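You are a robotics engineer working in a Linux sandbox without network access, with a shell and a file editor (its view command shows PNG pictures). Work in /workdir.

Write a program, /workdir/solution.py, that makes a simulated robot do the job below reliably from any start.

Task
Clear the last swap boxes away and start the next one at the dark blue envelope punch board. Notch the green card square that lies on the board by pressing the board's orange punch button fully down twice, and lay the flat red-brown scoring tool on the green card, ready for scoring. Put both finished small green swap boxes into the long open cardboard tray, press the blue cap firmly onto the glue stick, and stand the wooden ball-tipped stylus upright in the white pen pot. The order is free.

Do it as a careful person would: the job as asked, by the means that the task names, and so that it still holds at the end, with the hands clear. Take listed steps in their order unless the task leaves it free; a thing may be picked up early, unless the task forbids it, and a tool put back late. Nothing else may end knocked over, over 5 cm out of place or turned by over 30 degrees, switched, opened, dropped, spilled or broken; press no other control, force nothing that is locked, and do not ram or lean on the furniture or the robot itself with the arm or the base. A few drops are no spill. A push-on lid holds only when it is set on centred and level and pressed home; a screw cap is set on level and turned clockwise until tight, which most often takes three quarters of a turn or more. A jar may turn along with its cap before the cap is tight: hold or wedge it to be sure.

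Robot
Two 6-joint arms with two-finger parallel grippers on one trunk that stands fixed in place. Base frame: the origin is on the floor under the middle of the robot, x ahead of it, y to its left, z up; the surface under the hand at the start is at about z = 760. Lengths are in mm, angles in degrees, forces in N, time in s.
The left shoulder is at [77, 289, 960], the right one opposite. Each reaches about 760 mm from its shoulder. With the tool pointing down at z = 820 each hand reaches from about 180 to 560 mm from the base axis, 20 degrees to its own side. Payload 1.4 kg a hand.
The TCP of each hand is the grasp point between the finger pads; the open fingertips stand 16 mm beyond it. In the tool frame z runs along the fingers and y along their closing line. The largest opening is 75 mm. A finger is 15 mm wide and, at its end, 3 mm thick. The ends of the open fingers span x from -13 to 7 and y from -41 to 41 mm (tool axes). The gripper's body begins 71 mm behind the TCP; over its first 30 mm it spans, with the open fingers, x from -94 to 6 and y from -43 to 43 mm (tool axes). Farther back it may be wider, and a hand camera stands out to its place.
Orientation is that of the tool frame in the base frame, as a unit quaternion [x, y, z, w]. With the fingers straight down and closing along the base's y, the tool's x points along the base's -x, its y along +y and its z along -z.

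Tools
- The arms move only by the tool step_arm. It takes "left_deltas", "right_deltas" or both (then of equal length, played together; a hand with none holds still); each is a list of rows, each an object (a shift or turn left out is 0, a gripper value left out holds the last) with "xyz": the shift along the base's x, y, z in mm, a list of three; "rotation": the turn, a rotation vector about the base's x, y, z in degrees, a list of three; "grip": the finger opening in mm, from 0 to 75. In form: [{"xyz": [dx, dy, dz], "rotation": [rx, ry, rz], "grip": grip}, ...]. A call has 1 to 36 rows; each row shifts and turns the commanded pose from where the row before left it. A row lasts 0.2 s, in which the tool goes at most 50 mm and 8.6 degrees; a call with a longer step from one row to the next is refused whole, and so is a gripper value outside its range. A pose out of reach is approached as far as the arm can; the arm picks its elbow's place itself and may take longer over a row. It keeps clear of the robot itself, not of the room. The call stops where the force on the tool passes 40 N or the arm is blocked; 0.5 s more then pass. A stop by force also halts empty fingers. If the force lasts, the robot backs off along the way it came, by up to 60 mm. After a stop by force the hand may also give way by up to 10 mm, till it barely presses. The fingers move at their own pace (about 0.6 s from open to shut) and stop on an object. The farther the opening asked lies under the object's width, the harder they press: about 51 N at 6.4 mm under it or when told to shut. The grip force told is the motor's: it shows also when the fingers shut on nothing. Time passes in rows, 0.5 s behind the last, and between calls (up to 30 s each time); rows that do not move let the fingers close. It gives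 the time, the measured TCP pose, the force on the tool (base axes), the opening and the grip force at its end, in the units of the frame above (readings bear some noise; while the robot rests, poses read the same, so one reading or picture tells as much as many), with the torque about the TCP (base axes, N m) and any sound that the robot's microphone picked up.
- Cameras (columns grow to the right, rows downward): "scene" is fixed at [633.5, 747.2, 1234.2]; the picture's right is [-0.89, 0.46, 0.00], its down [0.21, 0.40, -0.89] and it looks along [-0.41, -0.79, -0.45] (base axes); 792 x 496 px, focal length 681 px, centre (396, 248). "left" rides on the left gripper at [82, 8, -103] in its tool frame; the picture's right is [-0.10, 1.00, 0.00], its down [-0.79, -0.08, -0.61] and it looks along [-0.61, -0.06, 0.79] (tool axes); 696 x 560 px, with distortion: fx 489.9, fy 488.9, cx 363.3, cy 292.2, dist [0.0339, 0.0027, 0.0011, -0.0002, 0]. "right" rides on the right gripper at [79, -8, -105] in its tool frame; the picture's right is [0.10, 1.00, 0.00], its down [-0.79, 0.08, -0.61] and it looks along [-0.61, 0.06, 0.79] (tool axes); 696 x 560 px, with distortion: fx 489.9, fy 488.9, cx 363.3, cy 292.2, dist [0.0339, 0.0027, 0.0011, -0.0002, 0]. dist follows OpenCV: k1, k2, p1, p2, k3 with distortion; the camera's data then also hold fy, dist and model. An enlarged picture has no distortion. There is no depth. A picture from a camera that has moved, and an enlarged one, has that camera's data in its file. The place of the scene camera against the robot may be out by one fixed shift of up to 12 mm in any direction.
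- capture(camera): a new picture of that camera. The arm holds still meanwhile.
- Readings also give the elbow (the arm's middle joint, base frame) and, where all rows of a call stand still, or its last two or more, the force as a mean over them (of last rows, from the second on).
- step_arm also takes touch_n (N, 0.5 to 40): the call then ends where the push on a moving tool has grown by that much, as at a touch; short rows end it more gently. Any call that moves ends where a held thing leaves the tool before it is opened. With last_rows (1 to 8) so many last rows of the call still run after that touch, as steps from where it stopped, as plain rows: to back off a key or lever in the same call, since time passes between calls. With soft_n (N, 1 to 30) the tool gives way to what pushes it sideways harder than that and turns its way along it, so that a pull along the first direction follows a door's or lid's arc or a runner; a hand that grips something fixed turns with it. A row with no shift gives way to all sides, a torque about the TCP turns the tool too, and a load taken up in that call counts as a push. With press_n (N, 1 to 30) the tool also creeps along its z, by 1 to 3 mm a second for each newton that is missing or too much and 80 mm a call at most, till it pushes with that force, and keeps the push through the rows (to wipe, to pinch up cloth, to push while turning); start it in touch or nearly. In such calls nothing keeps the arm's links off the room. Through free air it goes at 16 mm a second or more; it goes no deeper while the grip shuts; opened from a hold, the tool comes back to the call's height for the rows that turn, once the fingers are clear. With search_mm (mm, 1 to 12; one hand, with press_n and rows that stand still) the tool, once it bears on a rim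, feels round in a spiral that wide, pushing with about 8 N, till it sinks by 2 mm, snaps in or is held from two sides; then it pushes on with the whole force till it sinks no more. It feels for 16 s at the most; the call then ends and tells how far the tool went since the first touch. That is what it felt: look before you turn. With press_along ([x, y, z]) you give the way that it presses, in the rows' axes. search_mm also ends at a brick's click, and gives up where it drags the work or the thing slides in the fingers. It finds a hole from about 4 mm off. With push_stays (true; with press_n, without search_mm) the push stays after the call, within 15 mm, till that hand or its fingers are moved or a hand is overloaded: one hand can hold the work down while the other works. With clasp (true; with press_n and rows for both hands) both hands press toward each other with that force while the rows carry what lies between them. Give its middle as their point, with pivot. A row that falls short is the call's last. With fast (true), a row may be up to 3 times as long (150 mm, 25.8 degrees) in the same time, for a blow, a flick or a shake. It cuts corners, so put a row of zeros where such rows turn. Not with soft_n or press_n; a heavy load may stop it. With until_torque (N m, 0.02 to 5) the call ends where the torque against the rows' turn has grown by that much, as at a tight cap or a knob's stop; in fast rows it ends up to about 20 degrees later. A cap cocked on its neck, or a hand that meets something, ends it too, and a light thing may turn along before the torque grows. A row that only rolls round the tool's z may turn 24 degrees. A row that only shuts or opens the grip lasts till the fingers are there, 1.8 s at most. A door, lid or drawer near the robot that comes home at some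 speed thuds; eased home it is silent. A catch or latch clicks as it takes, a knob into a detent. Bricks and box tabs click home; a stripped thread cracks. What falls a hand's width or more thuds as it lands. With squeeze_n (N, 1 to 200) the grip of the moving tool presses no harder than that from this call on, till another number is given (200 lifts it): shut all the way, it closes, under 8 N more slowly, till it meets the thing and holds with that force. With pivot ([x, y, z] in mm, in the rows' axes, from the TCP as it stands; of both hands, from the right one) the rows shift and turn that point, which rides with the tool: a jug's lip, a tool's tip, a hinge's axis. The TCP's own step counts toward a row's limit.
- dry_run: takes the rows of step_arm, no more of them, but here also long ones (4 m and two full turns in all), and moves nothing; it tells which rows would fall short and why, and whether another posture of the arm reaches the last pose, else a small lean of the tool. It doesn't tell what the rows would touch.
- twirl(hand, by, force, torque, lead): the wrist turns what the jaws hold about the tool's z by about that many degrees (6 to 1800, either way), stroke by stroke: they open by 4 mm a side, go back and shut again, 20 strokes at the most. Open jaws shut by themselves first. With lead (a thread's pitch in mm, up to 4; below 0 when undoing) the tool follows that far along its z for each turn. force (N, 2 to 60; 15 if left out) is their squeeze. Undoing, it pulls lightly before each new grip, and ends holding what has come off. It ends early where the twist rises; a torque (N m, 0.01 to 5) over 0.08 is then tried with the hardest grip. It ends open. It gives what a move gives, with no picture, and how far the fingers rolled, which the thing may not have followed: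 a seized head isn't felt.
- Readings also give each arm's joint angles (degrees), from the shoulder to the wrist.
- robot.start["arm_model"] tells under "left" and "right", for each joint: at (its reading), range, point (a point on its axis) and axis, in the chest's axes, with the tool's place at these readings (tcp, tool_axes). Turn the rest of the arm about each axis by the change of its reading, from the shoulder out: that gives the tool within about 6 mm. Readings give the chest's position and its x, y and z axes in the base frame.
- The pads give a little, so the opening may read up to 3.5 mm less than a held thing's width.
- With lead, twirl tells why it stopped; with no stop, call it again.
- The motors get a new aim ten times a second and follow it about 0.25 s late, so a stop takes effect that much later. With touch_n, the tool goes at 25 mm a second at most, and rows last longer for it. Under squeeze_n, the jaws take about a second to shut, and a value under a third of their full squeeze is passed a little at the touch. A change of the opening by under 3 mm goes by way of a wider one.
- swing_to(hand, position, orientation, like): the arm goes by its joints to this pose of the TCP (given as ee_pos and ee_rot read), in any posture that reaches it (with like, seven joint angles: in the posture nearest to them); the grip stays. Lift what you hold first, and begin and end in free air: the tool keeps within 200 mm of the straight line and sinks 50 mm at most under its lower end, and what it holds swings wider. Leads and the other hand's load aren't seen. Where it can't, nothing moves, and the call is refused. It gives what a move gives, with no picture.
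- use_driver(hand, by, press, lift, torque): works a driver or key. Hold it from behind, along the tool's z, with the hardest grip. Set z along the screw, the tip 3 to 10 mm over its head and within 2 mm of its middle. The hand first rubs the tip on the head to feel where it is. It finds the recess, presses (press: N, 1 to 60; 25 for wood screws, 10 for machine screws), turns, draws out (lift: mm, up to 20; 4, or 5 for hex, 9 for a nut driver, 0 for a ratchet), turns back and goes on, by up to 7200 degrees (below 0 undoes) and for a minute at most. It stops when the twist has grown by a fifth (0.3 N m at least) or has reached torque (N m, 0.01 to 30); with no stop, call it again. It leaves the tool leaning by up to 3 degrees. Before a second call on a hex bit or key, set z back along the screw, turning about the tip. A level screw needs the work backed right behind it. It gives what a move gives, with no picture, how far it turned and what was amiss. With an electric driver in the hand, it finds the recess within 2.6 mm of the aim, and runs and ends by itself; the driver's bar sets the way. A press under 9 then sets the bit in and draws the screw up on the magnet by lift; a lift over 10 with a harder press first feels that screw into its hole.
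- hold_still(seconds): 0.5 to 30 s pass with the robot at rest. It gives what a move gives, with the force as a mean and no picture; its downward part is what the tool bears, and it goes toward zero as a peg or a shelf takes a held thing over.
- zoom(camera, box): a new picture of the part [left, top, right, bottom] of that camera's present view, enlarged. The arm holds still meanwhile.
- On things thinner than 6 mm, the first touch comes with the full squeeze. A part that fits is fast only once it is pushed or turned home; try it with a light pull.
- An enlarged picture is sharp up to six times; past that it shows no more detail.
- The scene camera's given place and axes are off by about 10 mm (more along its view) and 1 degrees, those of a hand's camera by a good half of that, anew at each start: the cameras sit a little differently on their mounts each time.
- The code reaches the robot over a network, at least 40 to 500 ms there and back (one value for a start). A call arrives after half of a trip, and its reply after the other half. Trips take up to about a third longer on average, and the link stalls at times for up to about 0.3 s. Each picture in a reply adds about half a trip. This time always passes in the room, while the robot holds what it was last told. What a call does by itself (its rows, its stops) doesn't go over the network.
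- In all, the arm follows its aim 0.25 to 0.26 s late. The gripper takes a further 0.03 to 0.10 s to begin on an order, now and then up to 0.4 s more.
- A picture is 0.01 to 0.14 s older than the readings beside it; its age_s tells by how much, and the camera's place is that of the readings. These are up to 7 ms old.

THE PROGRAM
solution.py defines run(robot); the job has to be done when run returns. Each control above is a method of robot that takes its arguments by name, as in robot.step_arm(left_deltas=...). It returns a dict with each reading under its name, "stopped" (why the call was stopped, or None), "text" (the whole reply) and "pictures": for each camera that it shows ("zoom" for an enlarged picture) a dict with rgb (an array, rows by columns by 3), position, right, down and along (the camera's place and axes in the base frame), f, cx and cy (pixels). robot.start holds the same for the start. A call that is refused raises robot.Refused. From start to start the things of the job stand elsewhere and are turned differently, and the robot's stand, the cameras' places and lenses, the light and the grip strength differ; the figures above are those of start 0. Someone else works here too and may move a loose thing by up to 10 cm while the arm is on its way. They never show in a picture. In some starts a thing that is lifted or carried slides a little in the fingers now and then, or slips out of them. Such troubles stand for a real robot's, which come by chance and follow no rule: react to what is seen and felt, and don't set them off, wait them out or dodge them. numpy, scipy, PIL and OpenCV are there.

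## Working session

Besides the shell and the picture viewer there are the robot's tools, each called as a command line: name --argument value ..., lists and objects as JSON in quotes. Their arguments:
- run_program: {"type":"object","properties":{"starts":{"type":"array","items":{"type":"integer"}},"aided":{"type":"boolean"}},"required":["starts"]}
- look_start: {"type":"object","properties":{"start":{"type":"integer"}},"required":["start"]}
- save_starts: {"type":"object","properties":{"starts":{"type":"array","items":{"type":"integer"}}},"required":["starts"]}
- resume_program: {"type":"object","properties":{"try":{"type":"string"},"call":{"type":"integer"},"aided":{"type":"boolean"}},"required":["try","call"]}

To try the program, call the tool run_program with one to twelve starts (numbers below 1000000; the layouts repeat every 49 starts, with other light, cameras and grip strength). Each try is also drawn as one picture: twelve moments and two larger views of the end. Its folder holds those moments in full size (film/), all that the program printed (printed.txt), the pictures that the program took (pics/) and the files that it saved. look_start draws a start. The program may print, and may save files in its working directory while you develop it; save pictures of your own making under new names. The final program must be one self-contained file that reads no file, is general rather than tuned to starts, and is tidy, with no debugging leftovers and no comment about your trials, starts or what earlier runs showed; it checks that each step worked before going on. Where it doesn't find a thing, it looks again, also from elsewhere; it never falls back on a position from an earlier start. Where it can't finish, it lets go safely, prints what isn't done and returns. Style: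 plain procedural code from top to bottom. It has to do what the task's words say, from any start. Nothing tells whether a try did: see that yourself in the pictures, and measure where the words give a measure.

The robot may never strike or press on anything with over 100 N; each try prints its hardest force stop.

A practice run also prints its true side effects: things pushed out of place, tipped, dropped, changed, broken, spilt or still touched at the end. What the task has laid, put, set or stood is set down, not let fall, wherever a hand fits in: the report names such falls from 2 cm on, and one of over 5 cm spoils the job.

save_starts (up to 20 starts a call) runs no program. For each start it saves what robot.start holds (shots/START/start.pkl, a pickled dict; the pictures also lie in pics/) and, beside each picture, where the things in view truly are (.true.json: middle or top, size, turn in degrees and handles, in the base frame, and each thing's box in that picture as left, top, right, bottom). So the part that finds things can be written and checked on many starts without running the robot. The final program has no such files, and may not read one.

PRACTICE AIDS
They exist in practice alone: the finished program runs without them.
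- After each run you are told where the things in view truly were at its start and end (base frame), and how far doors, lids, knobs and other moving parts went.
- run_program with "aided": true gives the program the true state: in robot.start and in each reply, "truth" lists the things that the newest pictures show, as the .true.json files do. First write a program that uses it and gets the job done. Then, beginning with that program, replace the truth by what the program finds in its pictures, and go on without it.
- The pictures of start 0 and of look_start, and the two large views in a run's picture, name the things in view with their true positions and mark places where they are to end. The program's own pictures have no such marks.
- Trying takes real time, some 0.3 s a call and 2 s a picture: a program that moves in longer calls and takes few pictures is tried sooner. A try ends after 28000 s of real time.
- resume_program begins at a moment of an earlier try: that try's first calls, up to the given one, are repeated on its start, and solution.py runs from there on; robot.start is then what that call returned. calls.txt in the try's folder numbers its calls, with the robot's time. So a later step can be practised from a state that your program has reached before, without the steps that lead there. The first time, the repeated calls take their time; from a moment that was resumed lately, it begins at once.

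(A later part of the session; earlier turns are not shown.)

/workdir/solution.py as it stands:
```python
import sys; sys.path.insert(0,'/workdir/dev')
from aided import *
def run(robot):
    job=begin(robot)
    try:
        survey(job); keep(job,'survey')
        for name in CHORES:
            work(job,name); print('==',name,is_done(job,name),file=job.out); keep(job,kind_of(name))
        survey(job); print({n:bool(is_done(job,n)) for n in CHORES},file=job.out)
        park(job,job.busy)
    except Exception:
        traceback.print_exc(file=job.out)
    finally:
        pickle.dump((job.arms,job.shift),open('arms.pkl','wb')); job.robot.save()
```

```bash
cd /workdir && wc -l dev/*.py solution.py && cat dev/core.py
```

```text
    68 dev/aided.py
    75 dev/ba.py
    51 dev/ba2.py
    13 dev/ba_an.py
    28 dev/colours.py
   644 dev/core.py
   600 dev/core_c3.py
   520 dev/core_old.py
    32 dev/data.py
    27 dev/fitmodel.py
    47 dev/lib.py
    22 dev/load.py
    17 dev/montage.py
    51 dev/pnp.py
    11 dev/show.py
   203 dev/sight.py
    67 dev/sight_c4.py
   408 dev/steps.py
   274 dev/steps_c3.py
    19 dev/t_abs.py
    11 dev/t_abs2.py
    13 dev/t_c2.py
     9 dev/t_cal.py
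     9 dev/t_cap.py
    26 dev/t_card.py
    19 dev/t_cov.py
    14 dev/t_dry.py
    14 dev/t_dry2.py
    23 dev/t_fr.py
    31 dev/t_fr2.py
    21 dev/t_hand.py
    10 dev/t_kp.py
    17 dev/t_lead.py
    42 dev/t_lev.py
    21 dev/t_match.py
    21 dev/t_plan.py
    17 dev/t_stock.py
    16 dev/t_tip.py
    25 dev/t_truth.py
    12 dev/t_truth2.py
    19 dev/truth.py
    14 solution.py
  3581 total
from types import SimpleNamespace

import cv2
import numpy as np
from scipy.optimize import least_squares
from scipy.spatial.transform import Rotation

TABLE = 760.0
CARD_TOP, CARD_SIDE = TABLE + 8.7, 104.35
HANDS = ("left", "right")
JOINTS = [0, 1, 3, 4, 5, 6]
UP = np.array([0.0, 0.0, 1.0])
EMPTY = np.zeros((0, 4))


class Trouble(Exception):
    """A step did not work."""


# ---------------------------------------------------------------- geometry

def turn(rotvec):
    return Rotation.from_rotvec(rotvec, degrees=True).as_matrix()


def rotvec(matrix):
    return Rotation.from_matrix(matrix).as_rotvec(degrees=True)


def heading(yaw):
    a = np.radians(yaw)
    return np.stack([np.cos(a), np.sin(a), 0 * a], -1)


def bearing(vector):
    return np.degrees(np.arctan2(vector[..., 1], vector[..., 0]))


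def wrap(angle, period=360.0):
    return (angle + period / 2) % period - period / 2


def attitude(yaw, tilt, roll=0.0):
    """Tool axes with the fingers leaning by tilt from straight down toward yaw, and by roll to the side of it."""
    angles = np.stack(np.broadcast_arrays(yaw, roll, 180.0 - tilt), -1)
    return Rotation.from_euler("ZXY", angles.reshape(-1, 3), degrees=True).as_matrix().reshape(angles.shape + (3,))


def apply(matrix, vector):
    return np.einsum("...ij,...j->...i", matrix, vector)


def combinations(*values):
    return [grid.ravel() for grid in np.meshgrid(*values)]


def circle(radius, z, count=36):
    return radius * heading(np.arange(count) * 360 / count) + z * UP


def rectangle(length, width, z, step=1000.0):
    """Points round a level rectangle: its corners, and more at about that step."""
    corners = np.array([(1, 1, 1), (-1, 1, 1), (-1, -1, 1), (1, -1, 1), (1, 1, 1)]) * [length / 2, width / 2, z]
    return np.vstack([np.linspace(a, b, int(np.linalg.norm(b - a) / step) + 1, endpoint=False) for a, b in zip(corners, corners[1:])])


# ---------------------------------------------------------------- arm model

def make_arm(start, hand):
    model, chest = start["arm_model"][hand], np.array(start["chest position"])
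    axes = np.array(model["axis"])[JOINTS]
    arm = SimpleNamespace(
        hand=hand, zero=np.array(model["at"])[JOINTS], limits=np.array(model["range"])[JOINTS],
        points=np.array(model["point"])[JOINTS] + chest, axes=axes / np.linalg.norm(axes, axis=1)[:, None],
        tcp=np.array(model["tcp"]) + chest, tool=Rotation.from_matrix(np.array(model["tool_axes"]).T).as_matrix(),
        offsets=np.zeros(6), mount=np.zeros(6), foot=np.zeros(6), slack=np.zeros(6), lead=np.zeros(6), load=EMPTY,
        parked=False)
    place, axes = read_pose(start, hand)
    picture = start["pictures"][hand]
    arm.eye = axes.T @ (picture["position"] - place)
    arm.eye_axes = axes.T @ picture_axes(picture)
    arm.lens, arm.size = picture_lens(picture), np.array(picture["rgb"].shape[1::-1])
    return arm


SAG = np.array([0, 0.0008, 0.0015, 0.006, 0.006, 0])
BACKLASH = np.array([0.15, 0, 0, 0.05, 0.05, 0.04])
STIFFNESS = np.array([80.0, 80.0, 80.0, 10.0, 10.0, 10.0])
FRICTION = np.array([0.18, 0.6, 0.45, 0.32, 0.32, 0.35]) + BACKLASH
MOST_LEAD = np.array([0.4, 1.0, 0.9, 0.5, 0.5, 0.5])


def forward(arm, q):
    """TCP, tool axes, joint points and joint axes for joint angles q (one set or many)."""
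    rot, shift, points, axes = np.broadcast_to(np.eye(3), q.shape[:-1] + (3, 3)), 0.0, [], []
    for j in range(6):
        points.append(rot @ arm.points[j] + shift)
        axes.append(rot @ arm.axes[j])
        rot = rot @ turn((q[..., j:j + 1] - arm.zero[j]) * arm.axes[j])
        shift = points[j] - rot @ arm.points[j]
    return rot @ arm.tcp + shift, rot @ arm.tool, np.stack(points, -2), np.stack(axes, -2)


def inverse(arm, place, axes, seed=None):
    """Joint angles for tool poses, and how far they fall short."""
    if seed is None:
        out = bearing(place - apply(axes, np.array([44.0, 0, 167])) - arm.points[0])
        roll = wrap(bearing(axes[..., 1]) - 90 - out)
        sign = arm.axes[0][2]
        seed = np.stack(np.broadcast_arrays(sign * out, 30.0, 80.0, 50.0, 90.0, -sign * roll), -1)
    q = np.clip(seed, *arm.limits.T)
    for _ in range(16):
        tcp, tool, points, pivots = forward(arm, q)
        miss = np.concatenate([place - tcp, 3 * rotvec(axes @ np.swapaxes(tool, -1, -2))], -1)
        rate = np.concatenate([np.radians(np.cross(pivots, tcp[..., None, :] - points)), 3 * pivots], -1)
        step = np.linalg.solve(rate @ np.swapaxes(rate, -1, -2) + 0.01 * np.eye(6), apply(rate, miss)[..., None])[..., 0]
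        q = np.clip(q + step / np.maximum(1, np.abs(step).max(-1, keepdims=True) / 20), *arm.limits.T)
    return q, np.linalg.norm(miss, axis=-1)


def joint_errors(arm, q):
    """True minus read joint angles: the calibrated offsets and the wrist's sag under the hand."""
    tcp, tool, points, axes = forward(arm, q)
    lever = np.cross((tcp + apply(tool, np.array([-40.0, 0, -110])))[..., None, :] - points, -UP)
    return arm.offsets + SAG * (lever * axes).sum(-1)


def read_pose(readings, hand):
    return np.array(readings[hand + "_ee_pos"]), Rotation.from_quat(readings[hand + "_ee_rot"]).as_matrix()


def read_joints(readings, hand):
    return np.array(readings[hand + "_joint angles"])[JOINTS]


def corrected(arm, q, slack, place, axes):
    """Where a frame that rides on the hand, read at this place with these axes, truly is."""
    read_tcp, read_tool = forward(arm, q)[:2]
    tcp, tool = forward(arm, q - slack + joint_errors(arm, q))[:2]
    change, lean = tool @ np.swapaxes(read_tool, -1, -2), turn(arm.foot[3:])
    return arm.points[0] + arm.foot[:3] + (tcp + apply(change, place - read_tcp) - arm.points[0]) @ lean.T, lean @ change @ axes


def true_pose(arm, q):
    return corrected(arm, q, 0.0, *forward(arm, q)[:2])


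def hand_pose(job, arm):
    return corrected(arm, read_joints(job.now, arm.hand), arm.slack, *read_pose(job.now, arm.hand))


def joints_now(job, arm):
    return inverse(arm, *read_pose(job.now, arm.hand), read_joints(job.now, arm.hand))[0] - arm.slack


def joints_for(arm, place, axes, seed=None):
    """Readings at which the hand is truly at this pose, and how far that falls short."""
    lean = turn(arm.foot[3:])
    place, axes = arm.points[0] + (place - arm.points[0] - arm.foot[:3]) @ lean, lean.T @ axes
    q = inverse(arm, place, axes, seed)[0]
    errors = joint_errors(arm, q)
    shifted = SimpleNamespace(**{**vars(arm), "limits": arm.limits + arm.offsets[:, None]})
    q, short = inverse(shifted, place, axes, q)
    return q - errors, short


# ---------------------------------------------------------------- room for the hand

BODY = np.array([(x, y, -88, 25) for x in (-14, -44, -74) for y in (-24, 24)]
                + [(-44, 0, -135, 40), (-44, 0, -190, 55), (25, 0, -120, 12), (55, 0, -118, 14), (88, 0, -114, 27)], float)
FINGER_BALLS = np.array([(-3, 2, 7, 6), (-4, 3, -7, 9), (-9, 5, -25, 13), (-5, 8, -46, 13), (-28, 8, -46, 16),
                         (-5, 12, -62, 13), (-35, 12, -62, 13), (-66, 12, -62, 14)], float)
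STAND = np.array([153.0, 420.0, 847.0])
STAND_BALLS = np.array([(x, side * y, z, radius) for side in (-1, 1) for x, y, z, radius in (
    (-76, 31, -53, 46), (-3, 51, -68, 27), (-3, 30, -18, 27), (101, 0, -118, 21), (-44, 0, -135, 65))], float)
KEEP_OFF = np.array([[0, 0, 38, 0, 10, 0], [0, 0, 8, 0, 10, 0]])
HOVER = 60.0
RIMS = {"tray": rectangle(197, 127, 28, 10), "pot": circle(39, 98, 24)}
POSTS = {"pot": (42, 108), "stick": (14, 88), "cap": (14, 29), "box": (30, 20), "button": (24, 22), "card": (90, 6)}


def kind_of(name):
    return name.split()[-1]


def obstacles(job, arm, at):
    """What is in the hand's way, as upright cylinders: x, y, radius, top.

    Of the thing at which it is to work only a rim counts, and the other arm will have made room by then.
    """
    posts = [(*one.points[0][:2], 55.0, 1010.0) for one in job.arms.values()] + job.clutter
    for name, thing in job.things.items():
        kind = kind_of(name)
        if kind in POSTS and name != at:
            posts.append((*thing.place[:2], POSTS[kind][0], thing.place[2] + POSTS[kind][1]))
        elif kind in RIMS:
            posts += [(x, y, 2.0, z) for x, y, z in placed(RIMS[kind], thing)]
    if not at:
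        place, axes, points, _ = forward(other_arm(job, arm), read_joints(job.now, other_arm(job, arm).hand))
        parts = np.vstack([np.linspace(points[2], points[3], 5), place + BODY[:, :3] @ axes.T, place])
        posts += [(x, y, 50.0, 2000.0) for x, y, _ in parts]
    return np.array(posts)


def other_arm(job, arm):
    return job.arms["left" if arm.hand == "right" else "right"]


def placed(points, thing):
    return thing.place + points @ turn(thing.yaw * UP).T


def clearance(job, arm, places, axes, opening, at=None):
    """How far the hand and its load stay from the table and the known things.

    Where it works at a thing, that thing does not count, and the fingers may touch the table.
    """
    load = EMPTY if at else arm.load
    balls = np.vstack([BODY, FINGER_BALLS, FINGER_BALLS * [1, -1, 1, 1], load])
    slides = np.repeat([0, 0.5, -0.5, 0], [len(BODY), len(FINGER_BALLS), len(FINGER_BALLS), len(load)])
    middles = places[:, None] + np.einsum("nij,bj->nbi", axes, balls[:, :3])
    middles += slides[:, None] * (np.reshape(opening, (-1, 1)) * axes[:, :, 1])[:, None]
    gaps = np.full(middles.shape[:2], np.inf)
    for x, y, radius, top in obstacles(job, arm, at):
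        aside, above = np.hypot(middles[..., 0] - x, middles[..., 1] - y) - radius, middles[..., 2] - top
        gaps = np.minimum(gaps, np.hypot(np.maximum(aside, 0), np.maximum(above, 0)) + np.minimum(np.maximum(aside, above), 0))
    low = len(BODY) if at else len(balls)
    gaps[:, :low] = np.minimum(gaps[:, :low], middles[:, :low, 2] - TABLE - 5)
    return (gaps - balls[:, 3]).min(1)


def off_stand(arm, q):
    """How far the hand is from where the robot halts it before its own stand."""
    places, axes = forward(arm, q)[:2]
    middles = places[:, None] + np.einsum("nij,bj->nbi", axes, STAND_BALLS[:, :3])
    return (np.linalg.norm(np.maximum(np.abs(middles) - STAND, 0), axis=-1) - STAND_BALLS[:, 3]).min(1)


YAW, TILT, ROLL, ASIDE, OPENING, LIKING = range(3, 9)


def make_ways(place, yaw, tilt, roll, aside, opening, liking):
    """Ways to work at a thing, as rows: the TCP and attitude in its frame, a shift to the side, the opening, a liking."""
    return np.stack(np.broadcast_arrays(*np.moveaxis(place, -1, 0), yaw, tilt, roll, aside, opening, liking), -1)


def stance(thing, ways):
    place = placed(ways[..., :3] + ways[..., ASIDE, None] * heading(ways[..., YAW] + 90), thing)
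    return place, attitude(thing.yaw + ways[..., YAW], ways[..., TILT], ways[..., ROLL])


def perch(place, axes, hover):
    """Above a place of work and drawn back from it, so that the hand camera has it in view."""
    return place + hover * UP - axes[..., 2] * [60, 60, 0]


def joint_room(arm, places, axes):
    """The joint readings for these poses, and how far they stay from the joints' ends and the robot's stand."""
< truncated lines 322-410 >
...one] / speed.sum()


def row_count(length, pace):
    return int(np.ceil(length / pace + 1.6)) if length > 0.4 * pace else 1


def paced(arm, path, pace=32.0):
    """A path of joint readings, cut into rows of a length that the arm can follow."""
    places, axes = forward(arm, path)[:2]
    steps = np.maximum(np.linalg.norm(np.diff(places, axis=0), axis=1),
                       5 * np.linalg.norm(rotvec(axes[1:] @ np.swapaxes(axes[:-1], 1, 2)), axis=1))
    way = np.r_[0, np.cumsum(steps + 1e-6)]
    shares = eased(row_count(way[-1], pace))[:, 0]
    return np.column_stack([np.interp(shares * way[-1], way, angles) for angles in path.T])


def swing(job, arm, place, axes, **options):
    """Go to a true pose by the joints, in an arc that is high enough to clear what stands on the table."""
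    end, short = joints_for(arm, place, axes)
    if short > 2:
        raise Trouble("out of reach")
    start, share = joints_now(job, arm), np.linspace(0, 1, 41)[:, None]
    bounds = np.min([start, end, arm.limits[:, 0] + 8], 0), np.max([start, end, arm.limits[:, 1] - 8], 0)
    arc, opening = np.minimum(1, 5 * np.minimum(share, 1 - share)), max(job.now[arm.hand + "_opening"], options.get("grip", 0))
    best, most = None, -np.inf
    for rise in (0, 4, 8, 14, 22, 32):
        along = share if rise < 8 else np.clip(1.25 * share - 0.125, 0, 1)
        path = np.clip(start + along * (end - start) - arc * [0, rise, 0.3 * rise, -rise, 0, 0], *bounds)
        room = np.minimum(clearance(job, arm, *true_pose(arm, path), opening), 3 * off_stand(arm, path) + 5)
        spare = (room - np.minimum(22, np.minimum(room[0] - 3 + 80 * share, room[-1] + 77 - 80 * share)[:, 0])).min()
        if spare > most + 1:
            best, most = path, spare
        if spare >= 0:
            break
    if most < -20:
        raise Trouble("there is no free way for the hand")
    follow(job, arm, paced(arm, best), **options)


def line(job, arm, place, axes=None, pace=20.0, **options):
    """Go to a true pose in a straight line."""
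    here, now = hand_pose(job, arm)
    spin = np.zeros(3) if axes is None else rotvec(axes @ now.T)
    share = eased(row_count(max(np.linalg.norm(place - here), 5 * np.linalg.norm(spin)), pace))
    seed = np.tile(read_joints(job.now, arm.hand), (len(share), 1))
    path = joints_for(arm, here + share * (place - here), turn(share * spin) @ now, seed)[0]
    follow(job, arm, path, **options)


def lift(job, arm, height, **options):
    """Go straight up, leaning the fingers outward where the arm would else be stretched."""
    place, axes = hand_pose(job, arm)
    leans = turn(np.outer(np.arange(0, 25, 3), heading(bearing(place - arm.points[0]) - 90))) @ axes
    q = joints_for(arm, np.tile(place + height * UP, (len(leans), 1)), leans)[0]
    line(job, arm, place + height * UP, leans[np.argmax(q[:, 2] > 44)], **options)


def sink(job, arm, place, step=4.0, give=5.0):
    """Go down to a true place in short steps that make up for straying, or till the hand bears on something.

    Gives the height that is left.
    """
    radius = np.linalg.norm((place - arm.points[0])[:2])
    across = np.cross(UP, heading(bearing(place - arm.points[0]))) * arm.axes[0][2]
    miss, lag = place - hand_pose(job, arm)[0], 0.0
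    for _ in range(40):
        borne = job.now[arm.hand + "_wrist_force"][2]
        if miss[2] > -1.5 or lag > np.interp(borne, [3, 3.1, 6], [give + 10, give, 1]):
            break
        stuck = np.sign(miss @ across) * FRICTION[0] - np.clip(arm.lead[0], -FRICTION[0], FRICTION[0])
        nudge = 0.6 * np.radians(stuck) * radius * across * (abs(miss @ across) > 0.0012 * radius)
        drop, before = min(-miss[2], step), miss[2]
        push(job, arm, np.r_[0.7 * miss[:2], -drop] + nudge, rest=1)
        miss = place - hand_pose(job, arm)[0]
        lag = max(0.0, lag + drop - (miss[2] - before) - 0.5)
    return -miss[2]


def park(job, arm):
    side = np.sign(arm.points[0][1])
    if not arm.parked:
        swing(job, arm, arm.points[0] * [1, 1, 0] + 250 * heading(60 * side) + 990 * UP, attitude(60.0 * side, 0.0))
    arm.parked = True


def take_turn(job, arm):
    """Clear the other arm out of the way of this one."""
    park(job, other_arm(job, arm))
    job.busy = arm
    return arm


def note(job, arm, *more):
    p,R=hand_pose(job,arm); n=job.now; h=arm.hand
    snd=[l for l in n['text'].split('\n') if l.startswith('heard')]
    print('%.0f'%n['time'],h[0],*more,p,'F',np.array(n.get(h+'_mean force',n[h+'_wrist_force'])),'o',n[h+'_opening'],(n['stopped'] or '')[:70],*snd,file=job.out)


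# ---------------------------------------------------------------- pictures

def picture_axes(picture):
    return Rotation.from_matrix(np.column_stack([picture["right"], picture["down"], picture["along"]])).as_matrix()


def picture_lens(picture):
    return np.array([[picture["f"], 0, picture["cx"]], [0, picture.get("fy", picture["f"]), picture["cy"]], [0, 0, 1]])


def make_view(picture, arm, readings):
    """A picture without lens distortion, with its colours as logarithmic ratios."""
    lens, rgb = picture_lens(picture), np.ascontiguousarray(picture["rgb"])
    if picture.get("dist") is not None:
        rgb = cv2.undistort(rgb, lens, np.array(picture["dist"], float))
    logs = np.log(cv2.GaussianBlur(rgb.astype(np.float32), (0, 0), 0.8) + 4)
    view = SimpleNamespace(rgb=rgb, lens=lens, light=logs[..., 1], red=logs[..., 0] - logs[..., 1],
                           blue=logs[..., 2] - logs[..., 1], arm=arm,
                           read=(np.array(picture["position"], float), picture_axes(picture)))
    view.place, view.axes = view.read
    view.free = np.pad(np.ones(np.subtract(rgb.shape[:2], 8), np.uint8), 4)
    if arm:
        view.q, view.slack = read_joints(readings, arm.hand), arm.slack
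        view.opening, view.load = readings[arm.hand + "_opening"], arm.load
        locate_view(view)
    return view


FINGER = [np.array(part, float) for part in (
    [(4, -1, 19), (4, 4, 19), (-9, -1, 19), (-9, 4, 19), (8, -1, -8), (8, 8, -8), (-16, -1, -8), (-16, 8, -8)],
    [(8, -1, -8), (8, 8, -8), (-16, -1, -8), (-16, 8, -8), (9, -1, -72), (9, 26, -52), (9, 29, -72), (-50, -1, -72)])]
RAIL = np.array([(x, y, z) for x in (-94, 9) for y in (-75, 75) for z in (-64, -100)], float)


def hand_pixels(view, points, mount):
    """Where points given in the tool frame show in that hand's camera."""
    arm = view.arm
    eye = SimpleNamespace(lens=view.lens, place=arm.eye + arm.eye_axes @ mount[:3], axes=arm.eye_axes @ turn(mount[3:]))
    return project(eye, points)


def locate_view(view):
    """Give a hand camera's view its true place, and mark what the gripper and its load hide."""
    place, axes = corrected(view.arm, view.q, view.slack, *view.read)
    view.place, view.axes = place + axes @ view.arm.mount[:3], axes @ turn(view.arm.mount[3:])
    view.free = np.pad(np.ones(np.subtract(view.rgb.shape[:2], 12), np.uint8), 6)
    load = [np.vstack([ball[:3] + ball[3] * sign * np.eye(3) for ball in view.load for sign in (-1, 1)])] if len(view.load) else []
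    for part in [(part + [0, view.opening / 2, 0]) * [1, side, 1] for part in FINGER for side in (-1, 1)] + [RAIL] + load:
        pixels = np.clip(hand_pixels(view, part, view.arm.mount), -2e4, 2e4).astype(np.int32)
        cv2.fillConvexPoly(view.free, cv2.convexHull(pixels), 0)
    view.free = cv2.erode(view.free, np.ones((7, 7), np.uint8))


def snap(job, arm):
    return make_view(job.robot.capture(camera=arm.hand)["pictures"][arm.hand], arm, job.now)


def enlarged(job, arm, target, size):
    """An enlarged picture from the hand, of so many mm to either side of a target."""
    place, axes = hand_pose(job, arm)
    half = int(arm.lens[0, 0] * size / np.linalg.norm(target - place - axes @ arm.eye))
    middle = hand_pixels(SimpleNamespace(arm=arm, lens=arm.lens), (target - place) @ axes, arm.mount)
    middle = np.clip(middle, half, arm.size - half).astype(int)
    picture = job.robot.zoom(camera=arm.hand, box=[*(middle - half).tolist(), *(middle + half).tolist()])["pictures"]["zoom"]
    return make_view(picture, arm, job.now)


def sample(image, pixels):
    return cv2.remap(image.astype(np.float32), pixels.astype(np.float32), None, cv2.INTER_LINEAR, borderMode=cv2.BORDER_REPLICATE)


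def project(view, points):
    seen = (points - view.place) @ view.axes @ view.lens.T
    return seen[..., :2] / np.maximum(seen[..., 2:], 1e-3)


def on_level(view, pixels, z):
    """Where the rays through these pixels meet the level z."""
    rays = np.concatenate([pixels, np.ones_like(pixels[..., :1])], -1) @ np.linalg.inv(view.lens).T @ view.axes.T
    return view.place + rays * (z - view.place[2]) / np.minimum(rays[..., 2:], -1e-3)


def blobs(mask, least=30):
    """The outlines of a mask's patches."""
    found = cv2.findContours(mask.astype(np.uint8), cv2.RETR_EXTERNAL, cv2.CHAIN_APPROX_NONE)[0]
    return [outline[:, 0] for outline in found if cv2.contourArea(outline) >= least]


def in_the_clear(view, pixels, margin=3):
    clear = cv2.erode(view.free, np.ones((2 * margin + 1,) * 2, np.uint8))
    return clear[pixels[:, 1], pixels[:, 0]] > 0


# ---------------------------------------------------------------- calibration

def card_corners(view):
    """The pixels of the green card's four corners, or None."""
    best, most = None, 4500.0
    for outline in blobs((view.red < -0.4) & (view.blue < 0.12) & (view.free > 0), 400):
        area = cv2.contourArea(on_level(view, outline * 1.0, CARD_TOP)[:, :2].astype(np.float32))
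        if most < area < 17000:
            best, most = outline, area
    if best is None:
        return None
    outward = np.roll(best, -4, 0) - np.roll(best, 4, 0)
    outward = outward[:, ::-1] * [-1, 1] / np.maximum(1, np.linalg.norm(outward, axis=1))[:, None]
    across = (best[:, None] + outward[:, None] * np.linspace(-5, 5, 41)[:, None]).astype(np.float32)
    rgb = cv2.remap(view.rgb.astype(np.float32), across, None, cv2.INTER_LINEAR, borderMode=cv2.BORDER_REPLICATE)
    green = rgb[..., 1] - rgb[..., 0]
    inside, outside = green[:, :6].mean(1), green[:, -6:].mean(1)
    share = ((green - outside[:, None]) / np.maximum(inside - outside, 1)[:, None]).clip(0, 1).mean(1)
    on_board = rgb[:, -6:, 2].mean(1) > rgb[:, -6:, 1].mean(1)
    edge = (best + outward * (10.25 * share[:, None] - 5.125))[on_board & in_the_clear(view, best, 5)]
    if len(edge) < 100:
        return None
    flat = on_level(view, edge, CARD_TOP)
    run = flat[8:] - flat[:-8]
    yaw = bearing(heading(4 * bearing(run[np.linalg.norm(run, axis=1) < 15])).sum(0)) / 4
    lines = []
    for normal in heading(yaw + np.arange(0, 360, 90)):
        out, along = flat[4:-4] @ normal, flat[4:-4] @ np.cross(UP, normal)
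        side = (out > out.max() - 9) & (np.abs(run @ normal) < 0.3 * np.linalg.norm(run, axis=1))
        if side.sum() < 20 or np.ptp(along[side]) < 35:
            return None
        dx, dy, x, y = cv2.fitLine(edge[4:-4][side].astype(np.float32), cv2.DIST_HUBER, 0.5, 0.01, 0.001).ravel()
        lines.append(np.cross([x, y, 1.0], [x + dx, y + dy, 1.0]))
    corners = np.cross(lines, np.roll(lines, 1, 0))
    corners = corners[:, :2] / corners[:, 2:]
    flat = on_level(view, corners, CARD_TOP)
    sides = np.linalg.norm(flat - np.roll(flat, 1, 0), axis=1)
    return corners if np.abs(np.log(sides / CARD_SIDE)).max() < 0.25 else None


def card_pose(view, corners):
    flat = on_level(view, corners, CARD_TOP)
    return flat.mean(0), bearing(heading(4 * bearing(flat - np.roll(flat, 1, 0))).sum(0)) / 4


SPREAD = np.array([0.001, 0.4, 0.5, 3.0, 3.0, 3.5, 3.5, 3.5, 3.5, 0.35, 0.35, 0.35, 4.0, 1.0, 3.0, 0.15, 0.2, 0.3])
SIDE_SPREAD = 0.3
SHIFT_SIGMA, SHAPE_SIGMA = 0.5, 0.2


def set_errors(arm, x):
    """Joint offsets, camera mount and foot pose; the foot takes up the wrist's offsets, as the TCP reads about true."""
    side = np.sign(arm.points[0][1])
    arm.offsets, arm.mount = x[:6], x[6:12]
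    arm.foot = x[12:] + [3.7 * x[3], 0, -4.0, 0.22 * side, -0.8, -0.3 * side * x[4]]


def calibrate(sightings):
    """Fit the arms' joint offsets, camera mounts and feet to every picture of the card."""
    arms = [seen[0][0].arm for seen in sightings]
    spread = np.r_[np.tile(SPREAD, len(arms)), 30, 30, 20, SIDE_SPREAD]
    middles, yaws = zip(*[card_pose(*one) for seen in sightings for one in seen])
    guess = np.r_[np.median(middles, 0)[:2], bearing(heading(4 * np.array(yaws)).sum(0)) / 4, CARD_SIDE]

    def misses(x):
        card_x, card_y, yaw, side = guess + (x * spread)[-4:]
        out = []
        for arm, own, seen in zip(arms, (x * spread)[:-4].reshape(len(arms), -1), sightings):
            set_errors(arm, own)
            views, corners = zip(*seen)
            places, axes = corrected(arm, *map(np.array, zip(*[(view.q, view.slack, *view.read) for view in views])))
            flat = np.array([on_level(SimpleNamespace(lens=views[0].lens, place=place + rot @ own[6:9],
                                                      axes=rot @ turn(own[9:12])), pixels, CARD_TOP)
                             for place, rot, pixels in zip(places, axes, corners)])
            local = ((flat - [card_x, card_y, 0]) @ turn(yaw * UP))[..., :2]
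            miss = local - np.sign(local - local.mean(1, keepdims=True)) * side / 2
            shift = miss.mean(1, keepdims=True)
            out += [(shift / SHIFT_SIGMA).ravel(), ((miss - shift) / SHAPE_SIGMA).ravel()]
        return np.concatenate(out)

    x = np.zeros(len(spread))
    for scale in (30.0, 2.0):
        x = least_squares(lambda x: np.r_[np.arcsinh(misses(x) / scale) * scale, x], x, max_nfev=25).x
    return guess + (x * spread)[-4:], np.sqrt(np.mean(misses(x) ** 2))


def stations(job, arm, target, distances, lift):
    """Free hand poses whose camera has a target at these distances, lift degrees above its picture's middle."""
    yaw, tilt, distance = combinations(np.arange(-100, 101, 20.0), np.arange(-30, 41, 10.0), distances)
    axes = attitude(bearing(target - arm.points[0]) + yaw, tilt)
    ray = arm.eye_axes @ [0, -np.sin(np.radians(lift)), np.cos(np.radians(lift))]
    places = target - apply(axes, arm.eye + np.outer(distance, ray))
    q, spare = joint_room(arm, places, axes)
    good = (spare > 5) & (clearance(job, arm, places, axes, 75) > 22) & (np.abs(q[:, 4] - 90) < 45)
    if not good.any():
        raise Trouble("the hand has no room to look")
    return [values[good] for values in (places, axes, q, yaw, tilt, distance)]


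def card_stations(job, arm, card, count=8):
    """Hand poses that see the card and differ as much as can be in their joint angles."""
    places, axes, q, _, _, distance = stations(job, arm, card, np.arange(240, 400, 35.0), 9.0)
    chosen = [np.argmin(distance)]
    while len(chosen) < count:
        chosen.append(np.argmax(np.linalg.norm(q[:, None] - q[chosen], axis=2).min(1)))
    return [(places[i], axes[i]) for i in sorted(chosen, key=lambda i: q[i, 5])]
```

```bash
cd /workdir && cat dev/sight.py
```

```text
from core import *

# ---------------------------------------------------------------- finding things in pictures


def ramp(values, low, high):
    return np.clip((values - low) / (high - low), 0, 1)


TONES = {
    "light": lambda view: 3 * view.light,
    "green": lambda view: ramp(view.red, -0.2, -0.6),
    "blue": lambda view: ramp(view.blue, 0.18, 0.38) * ramp(view.red, 0.25, 0.1),
    "orange": lambda view: ramp(view.blue, -0.5, -0.9) * ramp(view.red, 0.15, 0.3),
    "rust": lambda view: ramp(view.red, 0.34, 0.54) * ramp(np.abs(view.blue + 0.42), 0.38, 0.22),
    "wood": lambda view: ramp(view.red - view.blue, 0.3, 0.5) * ramp(view.red - view.blue, 1.15, 0.95) * ramp(view.red, 0.55, 0.45),
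    "grey": lambda view: ramp(np.abs(view.red) + np.abs(view.blue), 0.6, 0.35),
    "white": lambda view: ramp(np.abs(view.red) + np.abs(view.blue), 0.55, 0.2) * ramp(view.light, 4.3, 4.7),
    "board": lambda view: ramp(view.blue - view.red, 0.05, 0.15) * ramp(view.light, 4.9, 4.6),
    "gaudy": lambda view: (view.blue < -0.75) | (view.blue > 0.28) | ((np.abs(view.red - 0.55) < 0.25) & (view.blue > -0.1)),
}
PATCH, EDGE, LINE = range(3)
CAP_SEAT = 60.0


def outline(points):
    """Probes x, y, z and inward heading round an anticlockwise outline."""
    return np.column_stack([points, bearing(np.roll(points, -1, 0) - np.roll(points, 1, 0)) + 90])


def rings(radius, *heights, count=20):
    return np.vstack([outline(circle(radius, z, count)) for z in heights])


def frames(length, width, step, *heights):
    return np.vstack([outline(rectangle(length, width, z, step)) for z in heights])


def spindle(along, half_widths, z):
    """Probes round a shape that is symmetric about its long axis."""
    x = np.r_[np.arange(along[0], along[-1], 5.0), along[-1]]
    side = np.column_stack([x, -np.interp(x, along, half_widths), z + 0 * x])
    return outline(np.vstack([side, side[::-1] * [1, -1, 1]]))


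def spots(x, y, z, inward=0.0):
    return np.column_stack(combinations(x, y, z, inward))


def shape(period, level, least, *traits):
    """A thing's looks: the turn after which it looks the same, its foot's height if that is fixed, the least score, its traits.

    A trait is a tone, whether that fills a PATCH, ends at an EDGE or changes along a LINE, and probes for where.
    """
    radius = max(np.hypot(*probes[:, :2].T).max() for _, _, probes in traits)
    return SimpleNamespace(period=period, level=level, least=least, traits=traits, radius=radius, notch=np.degrees(5 / radius))


SHAPES = {
    "card": shape(90, CARD_TOP, 0.2, ("green", EDGE, frames(CARD_SIDE, CARD_SIDE, 12, 0)), ("green", PATCH, spots([-35, 0, 35], [-35, 0, 35], 0))),
    "button": shape(0, CARD_TOP, 0.2, ("orange", EDGE, np.vstack([rings(13.5, 24), rings(22.5, 10)])), ("orange", PATCH, rings(8, 24, count=8))),
    "tray": shape(180, TABLE, 0.2, ("light", LINE, np.vstack([frames(200, 130, 14, 28), frames(194, 124, 14, 28)])),
                  ("wood", PATCH, frames(180, 110, 60, 4))),
    "pot": shape(0, TABLE, 0.2, ("white", EDGE, rings(41, 96, count=32)), ("white", EDGE, rings(41, 2, count=32))),
    "stick": shape(0, None, 0.2, ("blue", EDGE, rings(12, 0)), ("blue", EDGE, rings(12, 52)), ("grey", PATCH, rings(12, 28, count=8))),
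    "cap": shape(0, None, 0.2, ("blue", EDGE, rings(12.7, 0, 28)), ("blue", PATCH, rings(8, 4, 28, count=8))),
    "box": shape(180, None, 0.2, ("green", EDGE, frames(54, 36, 6, 0, 19)), ("green", PATCH, spots([-22, -15, 15, 22], [-12, 0, 12], 19)),
                 ("white", EDGE, rings(11, 19))),
    "tool": shape(360, None, 0.2, ("rust", EDGE, spindle([-56, -48, 0, 30, 56], [4, 7.5, 9, 6.5, 1], 3)),
                  ("rust", PATCH, spots(np.arange(-50, 41, 10), 0, 5))),
    "stylus": shape(360, None, 0.2, *[("light", EDGE, spots(along, -side * half, 4.5, side * 90.0)) for side in (-1, 1)
                                for along, half in ((np.arange(-51, -6, 4), 3.7), (np.arange(11, 36, 4), 4.0))],
                    ("light", EDGE, spots(-4, [-2, 0, 2], 4.5, 180.0)), ("light", EDGE, spots(8, [-2, 0, 2], 4.5)),
                    ("grey", PATCH, spots([-1, 2, 5], [-2, 2], 4.5)), ("grey", PATCH, spots([42, 46, 50], [-1, 0, 1], 4.5)),
                    ("wood", PATCH, spots([-48, -36, -24, -12], 0, 4.5)), ("wood", PATCH, spots([15, 24, 33], 0, 4.5))),
}


def chart(views, tone, form, grid, step):
    """A tone as the views show it on a level grid; for edges and lines, its slope as a complex number."""
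    total, weight = 0.0, 0.0
    for view in views:
        pixels = project(view, grid).astype(np.float32)
        free, values = sample(view.free, pixels), sample(TONES[tone](view), pixels)
        if form != PATCH:
            blur = 0.9 + 0.6 * step
            rise_x, rise_y = np.gradient(cv2.GaussianBlur(values, (0, 0), blur / step), step)
            values = 5 * blur * (rise_x + 1j * rise_y)
            values = (values / np.sqrt(1 + np.abs(values) ** 2)) ** form
            free = ramp(cv2.GaussianBlur(free, (0, 0), blur / step), 0.9, 1)
        free = free * (400 / np.linalg.norm(grid - view.place, axis=-1)) ** 5
        total, weight = total + values * free, weight + free
    return total / np.maximum(weight, 0.1)


def match(views, look, middle, reach, yaws, step):
    """How well a shape fits the views at each yaw and each place within reach of a middle; gives scores and places."""
    count, rim = (np.broadcast_to(reach, 2) / step).astype(int), int(look.radius / step) + 3
    grid = np.stack(np.meshgrid(*[np.arange(-n - rim, n + rim + 1) for n in count], 0, indexing="ij"), -1)[:, :, 0] * step + middle
    misfits = np.zeros((len(yaws), *(2 * count + 1)), np.float32)
    needs = {(tone, form, z) for tone, form, probes in look.traits for z in probes[:, 2]}
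    charts = {(tone, form, z): chart(views, tone, form, grid + z * UP, step).astype(np.complex64) for tone, form, z in needs}
    for tone, form, probes in look.traits:
        for misfit, yaw in zip(misfits, yaws):
            cells = (probes[:, :3] @ turn(yaw * UP).T / step).round().astype(int)[:, :2] + rim
            turns = np.exp(-1j * form * np.radians(probes[:, 3] + yaw)).astype(np.complex64) / len(probes)
            fit = sum(charts[tone, form, z][i:i + len(misfit), j:j + len(misfit.T)] * spin for (i, j), z, spin in zip(cells, probes[:, 2], turns))
            misfit += 1 / np.maximum(fit.real, 0.001)
    return len(look.traits) / misfits, grid[rim:-rim, rim:-rim]


def best_match(views, look, middle, reach, yaws, step, taken=()):
    scores, places = match(views, look, middle, reach, yaws, step)
    for place, radius in taken:
        scores[:, np.linalg.norm((places - place)[..., :2], axis=-1) < radius] = 0
    turned, *cell = np.unravel_index(scores.argmax(), scores.shape)
    return SimpleNamespace(place=places[tuple(cell)], yaw=yaws[turned], score=scores.max())


def ground(job, views, thing, radius):
    """The height of what a thing stands on: the table, a pale mat, the tray's floor or the board."""
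    ring = thing.place + circle(min(radius, 30) + 10, 0)[None]
    shares = [chart(views, tone, PATCH, ring, 1).mean() for tone in ("wood", "white", "board")]
    return TABLE + 4 * max(np.argmax(shares), "tray" in job.things and in_tray(job, thing))


def in_tray(job, thing):
    tray = job.things["tray"]
    return (np.abs((thing.place - tray.place) @ turn(tray.yaw * UP))[:2] < [90, 60]).all()


def refined(views, look, thing):
    return best_match(views, look, thing.place, 5, thing.yaw + look.notch * (np.linspace(-1, 1, 11) if look.period else np.zeros(1)), 0.5)


def find(job, views, name, middle=(430, 0), reach=(290, 660)):
    """The best match for a thing within reach of a middle and away from what looks like it, or None."""
    look = SHAPES[kind_of(name)]
    taken = [(job.things[other].place, 25) for other in LOOKALIKES.get(name, ()) if other in job.things]
    yaws = np.arange(0, look.period or 1, look.notch)
    thing = best_match(views, look, np.r_[middle[:2], look.level or TABLE + 3], reach, yaws, 2.0, taken)
    if thing.score < look.least:
        return None
    thing.place[2] = look.level or ground(job, views, thing, look.radius)
    return refined(views, look, thing)


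def find_again(views, name, old, reach=16):
    """A thing close by where it is thought to be, or None."""
    look = SHAPES[kind_of(name)]
    yaws = old.yaw + look.notch * (np.arange(-2, 3) if look.period else np.zeros(1))
    thing = best_match(views, look, old.place, reach, yaws, 2.0)
    if thing.score < look.least or np.abs(thing.place - old.place).max() > reach - 1:
        return None
    return refined(views, look, thing)


def stylus_in_pot(views, pot):
    """Whether some wood shows against the pot's white floor."""
    floor = pot.place + np.stack(np.meshgrid(np.arange(-22.0, 23), np.arange(-22.0, 23), 4), -1)[:, :, 0]
    steep = [view for view in views if np.linalg.norm((view.place - pot.place)[:2]) < view.place[2] - TABLE]
    return max([0] + [cv2.blur(chart([view], "wood", PATCH, floor, 1), (5, 5)).max() for view in steep])


def find_clutter(job, views):
    """Posts where something brightly coloured stands that is none of the job's things."""
    grid = np.stack(np.meshgrid(np.arange(150.0, 760, 4), np.arange(-700.0, 700, 4), TABLE + 42), -1)[:, :, 0]
    solid = cv2.blur(chart(views, "gaudy", PATCH, grid, 4), (3, 3)) > 0.6
    posts = grid[::4, ::4][cv2.dilate(solid.astype(np.uint8), np.ones((3, 3)))[::4, ::4] > 0]
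    for name, thing in job.things.items():
        if kind_of(name) in ("button", "stick", "cap", "box", "card"):
            posts = posts[np.linalg.norm((posts - thing.place)[:, :2], axis=1) > (160 if name == "card" else 55)]
    return [(x, y, 16.0, TABLE + 66) for x, y, _ in posts]


# ---------------------------------------------------------------- looking round

LOOKALIKES = {"second box": ["first box"], "cap": ["stick"]}
SURVEY = ((185, 0), (230, 55), (370, 35), (510, 25), (370, -15))


def look_at(job, arm, target, distance, twist=0.0):
    """A picture of a target from above, from about that distance and turned by about that twist."""
    places, axes, _, yaw, tilt, far = stations(job, arm, target, distance + np.arange(-90, 31, 30), 16.0)
    best = np.argmin(np.abs(yaw - twist) + np.abs(tilt + 5) + 0.3 * np.abs(far - distance))
    swing(job, arm, places[best], axes[best], rest=1, **({} if arm.load.size else {"grip": 75}))
    return snap(job, arm)


def take_stock(job, views):
    """Note where the views show each thing to be."""
    job.things = things = {}
    for name in ("card", "button", "tray", "pot", "stick", "cap", "first box", "second box", "tool", "stylus"):
        if job.held and job.held.name == name or name == "button" and "card" not in things:
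            continue
        thing = find(job, views, name, things["card"].place, 110) if name == "button" else find(job, views, name)
        if name == "cap" and "stick" in things:
            thing = find_again(views, name, SimpleNamespace(place=things["stick"].place + CAP_SEAT * UP, yaw=0.0), 8) or thing
        if name == "stylus" and not thing and "pot" in things and stylus_in_pot(views, things["pot"]) > 0.6:
            thing = things["pot"]
        if thing:
            things[name] = thing
    job.clutter = find_clutter(job, views)
```

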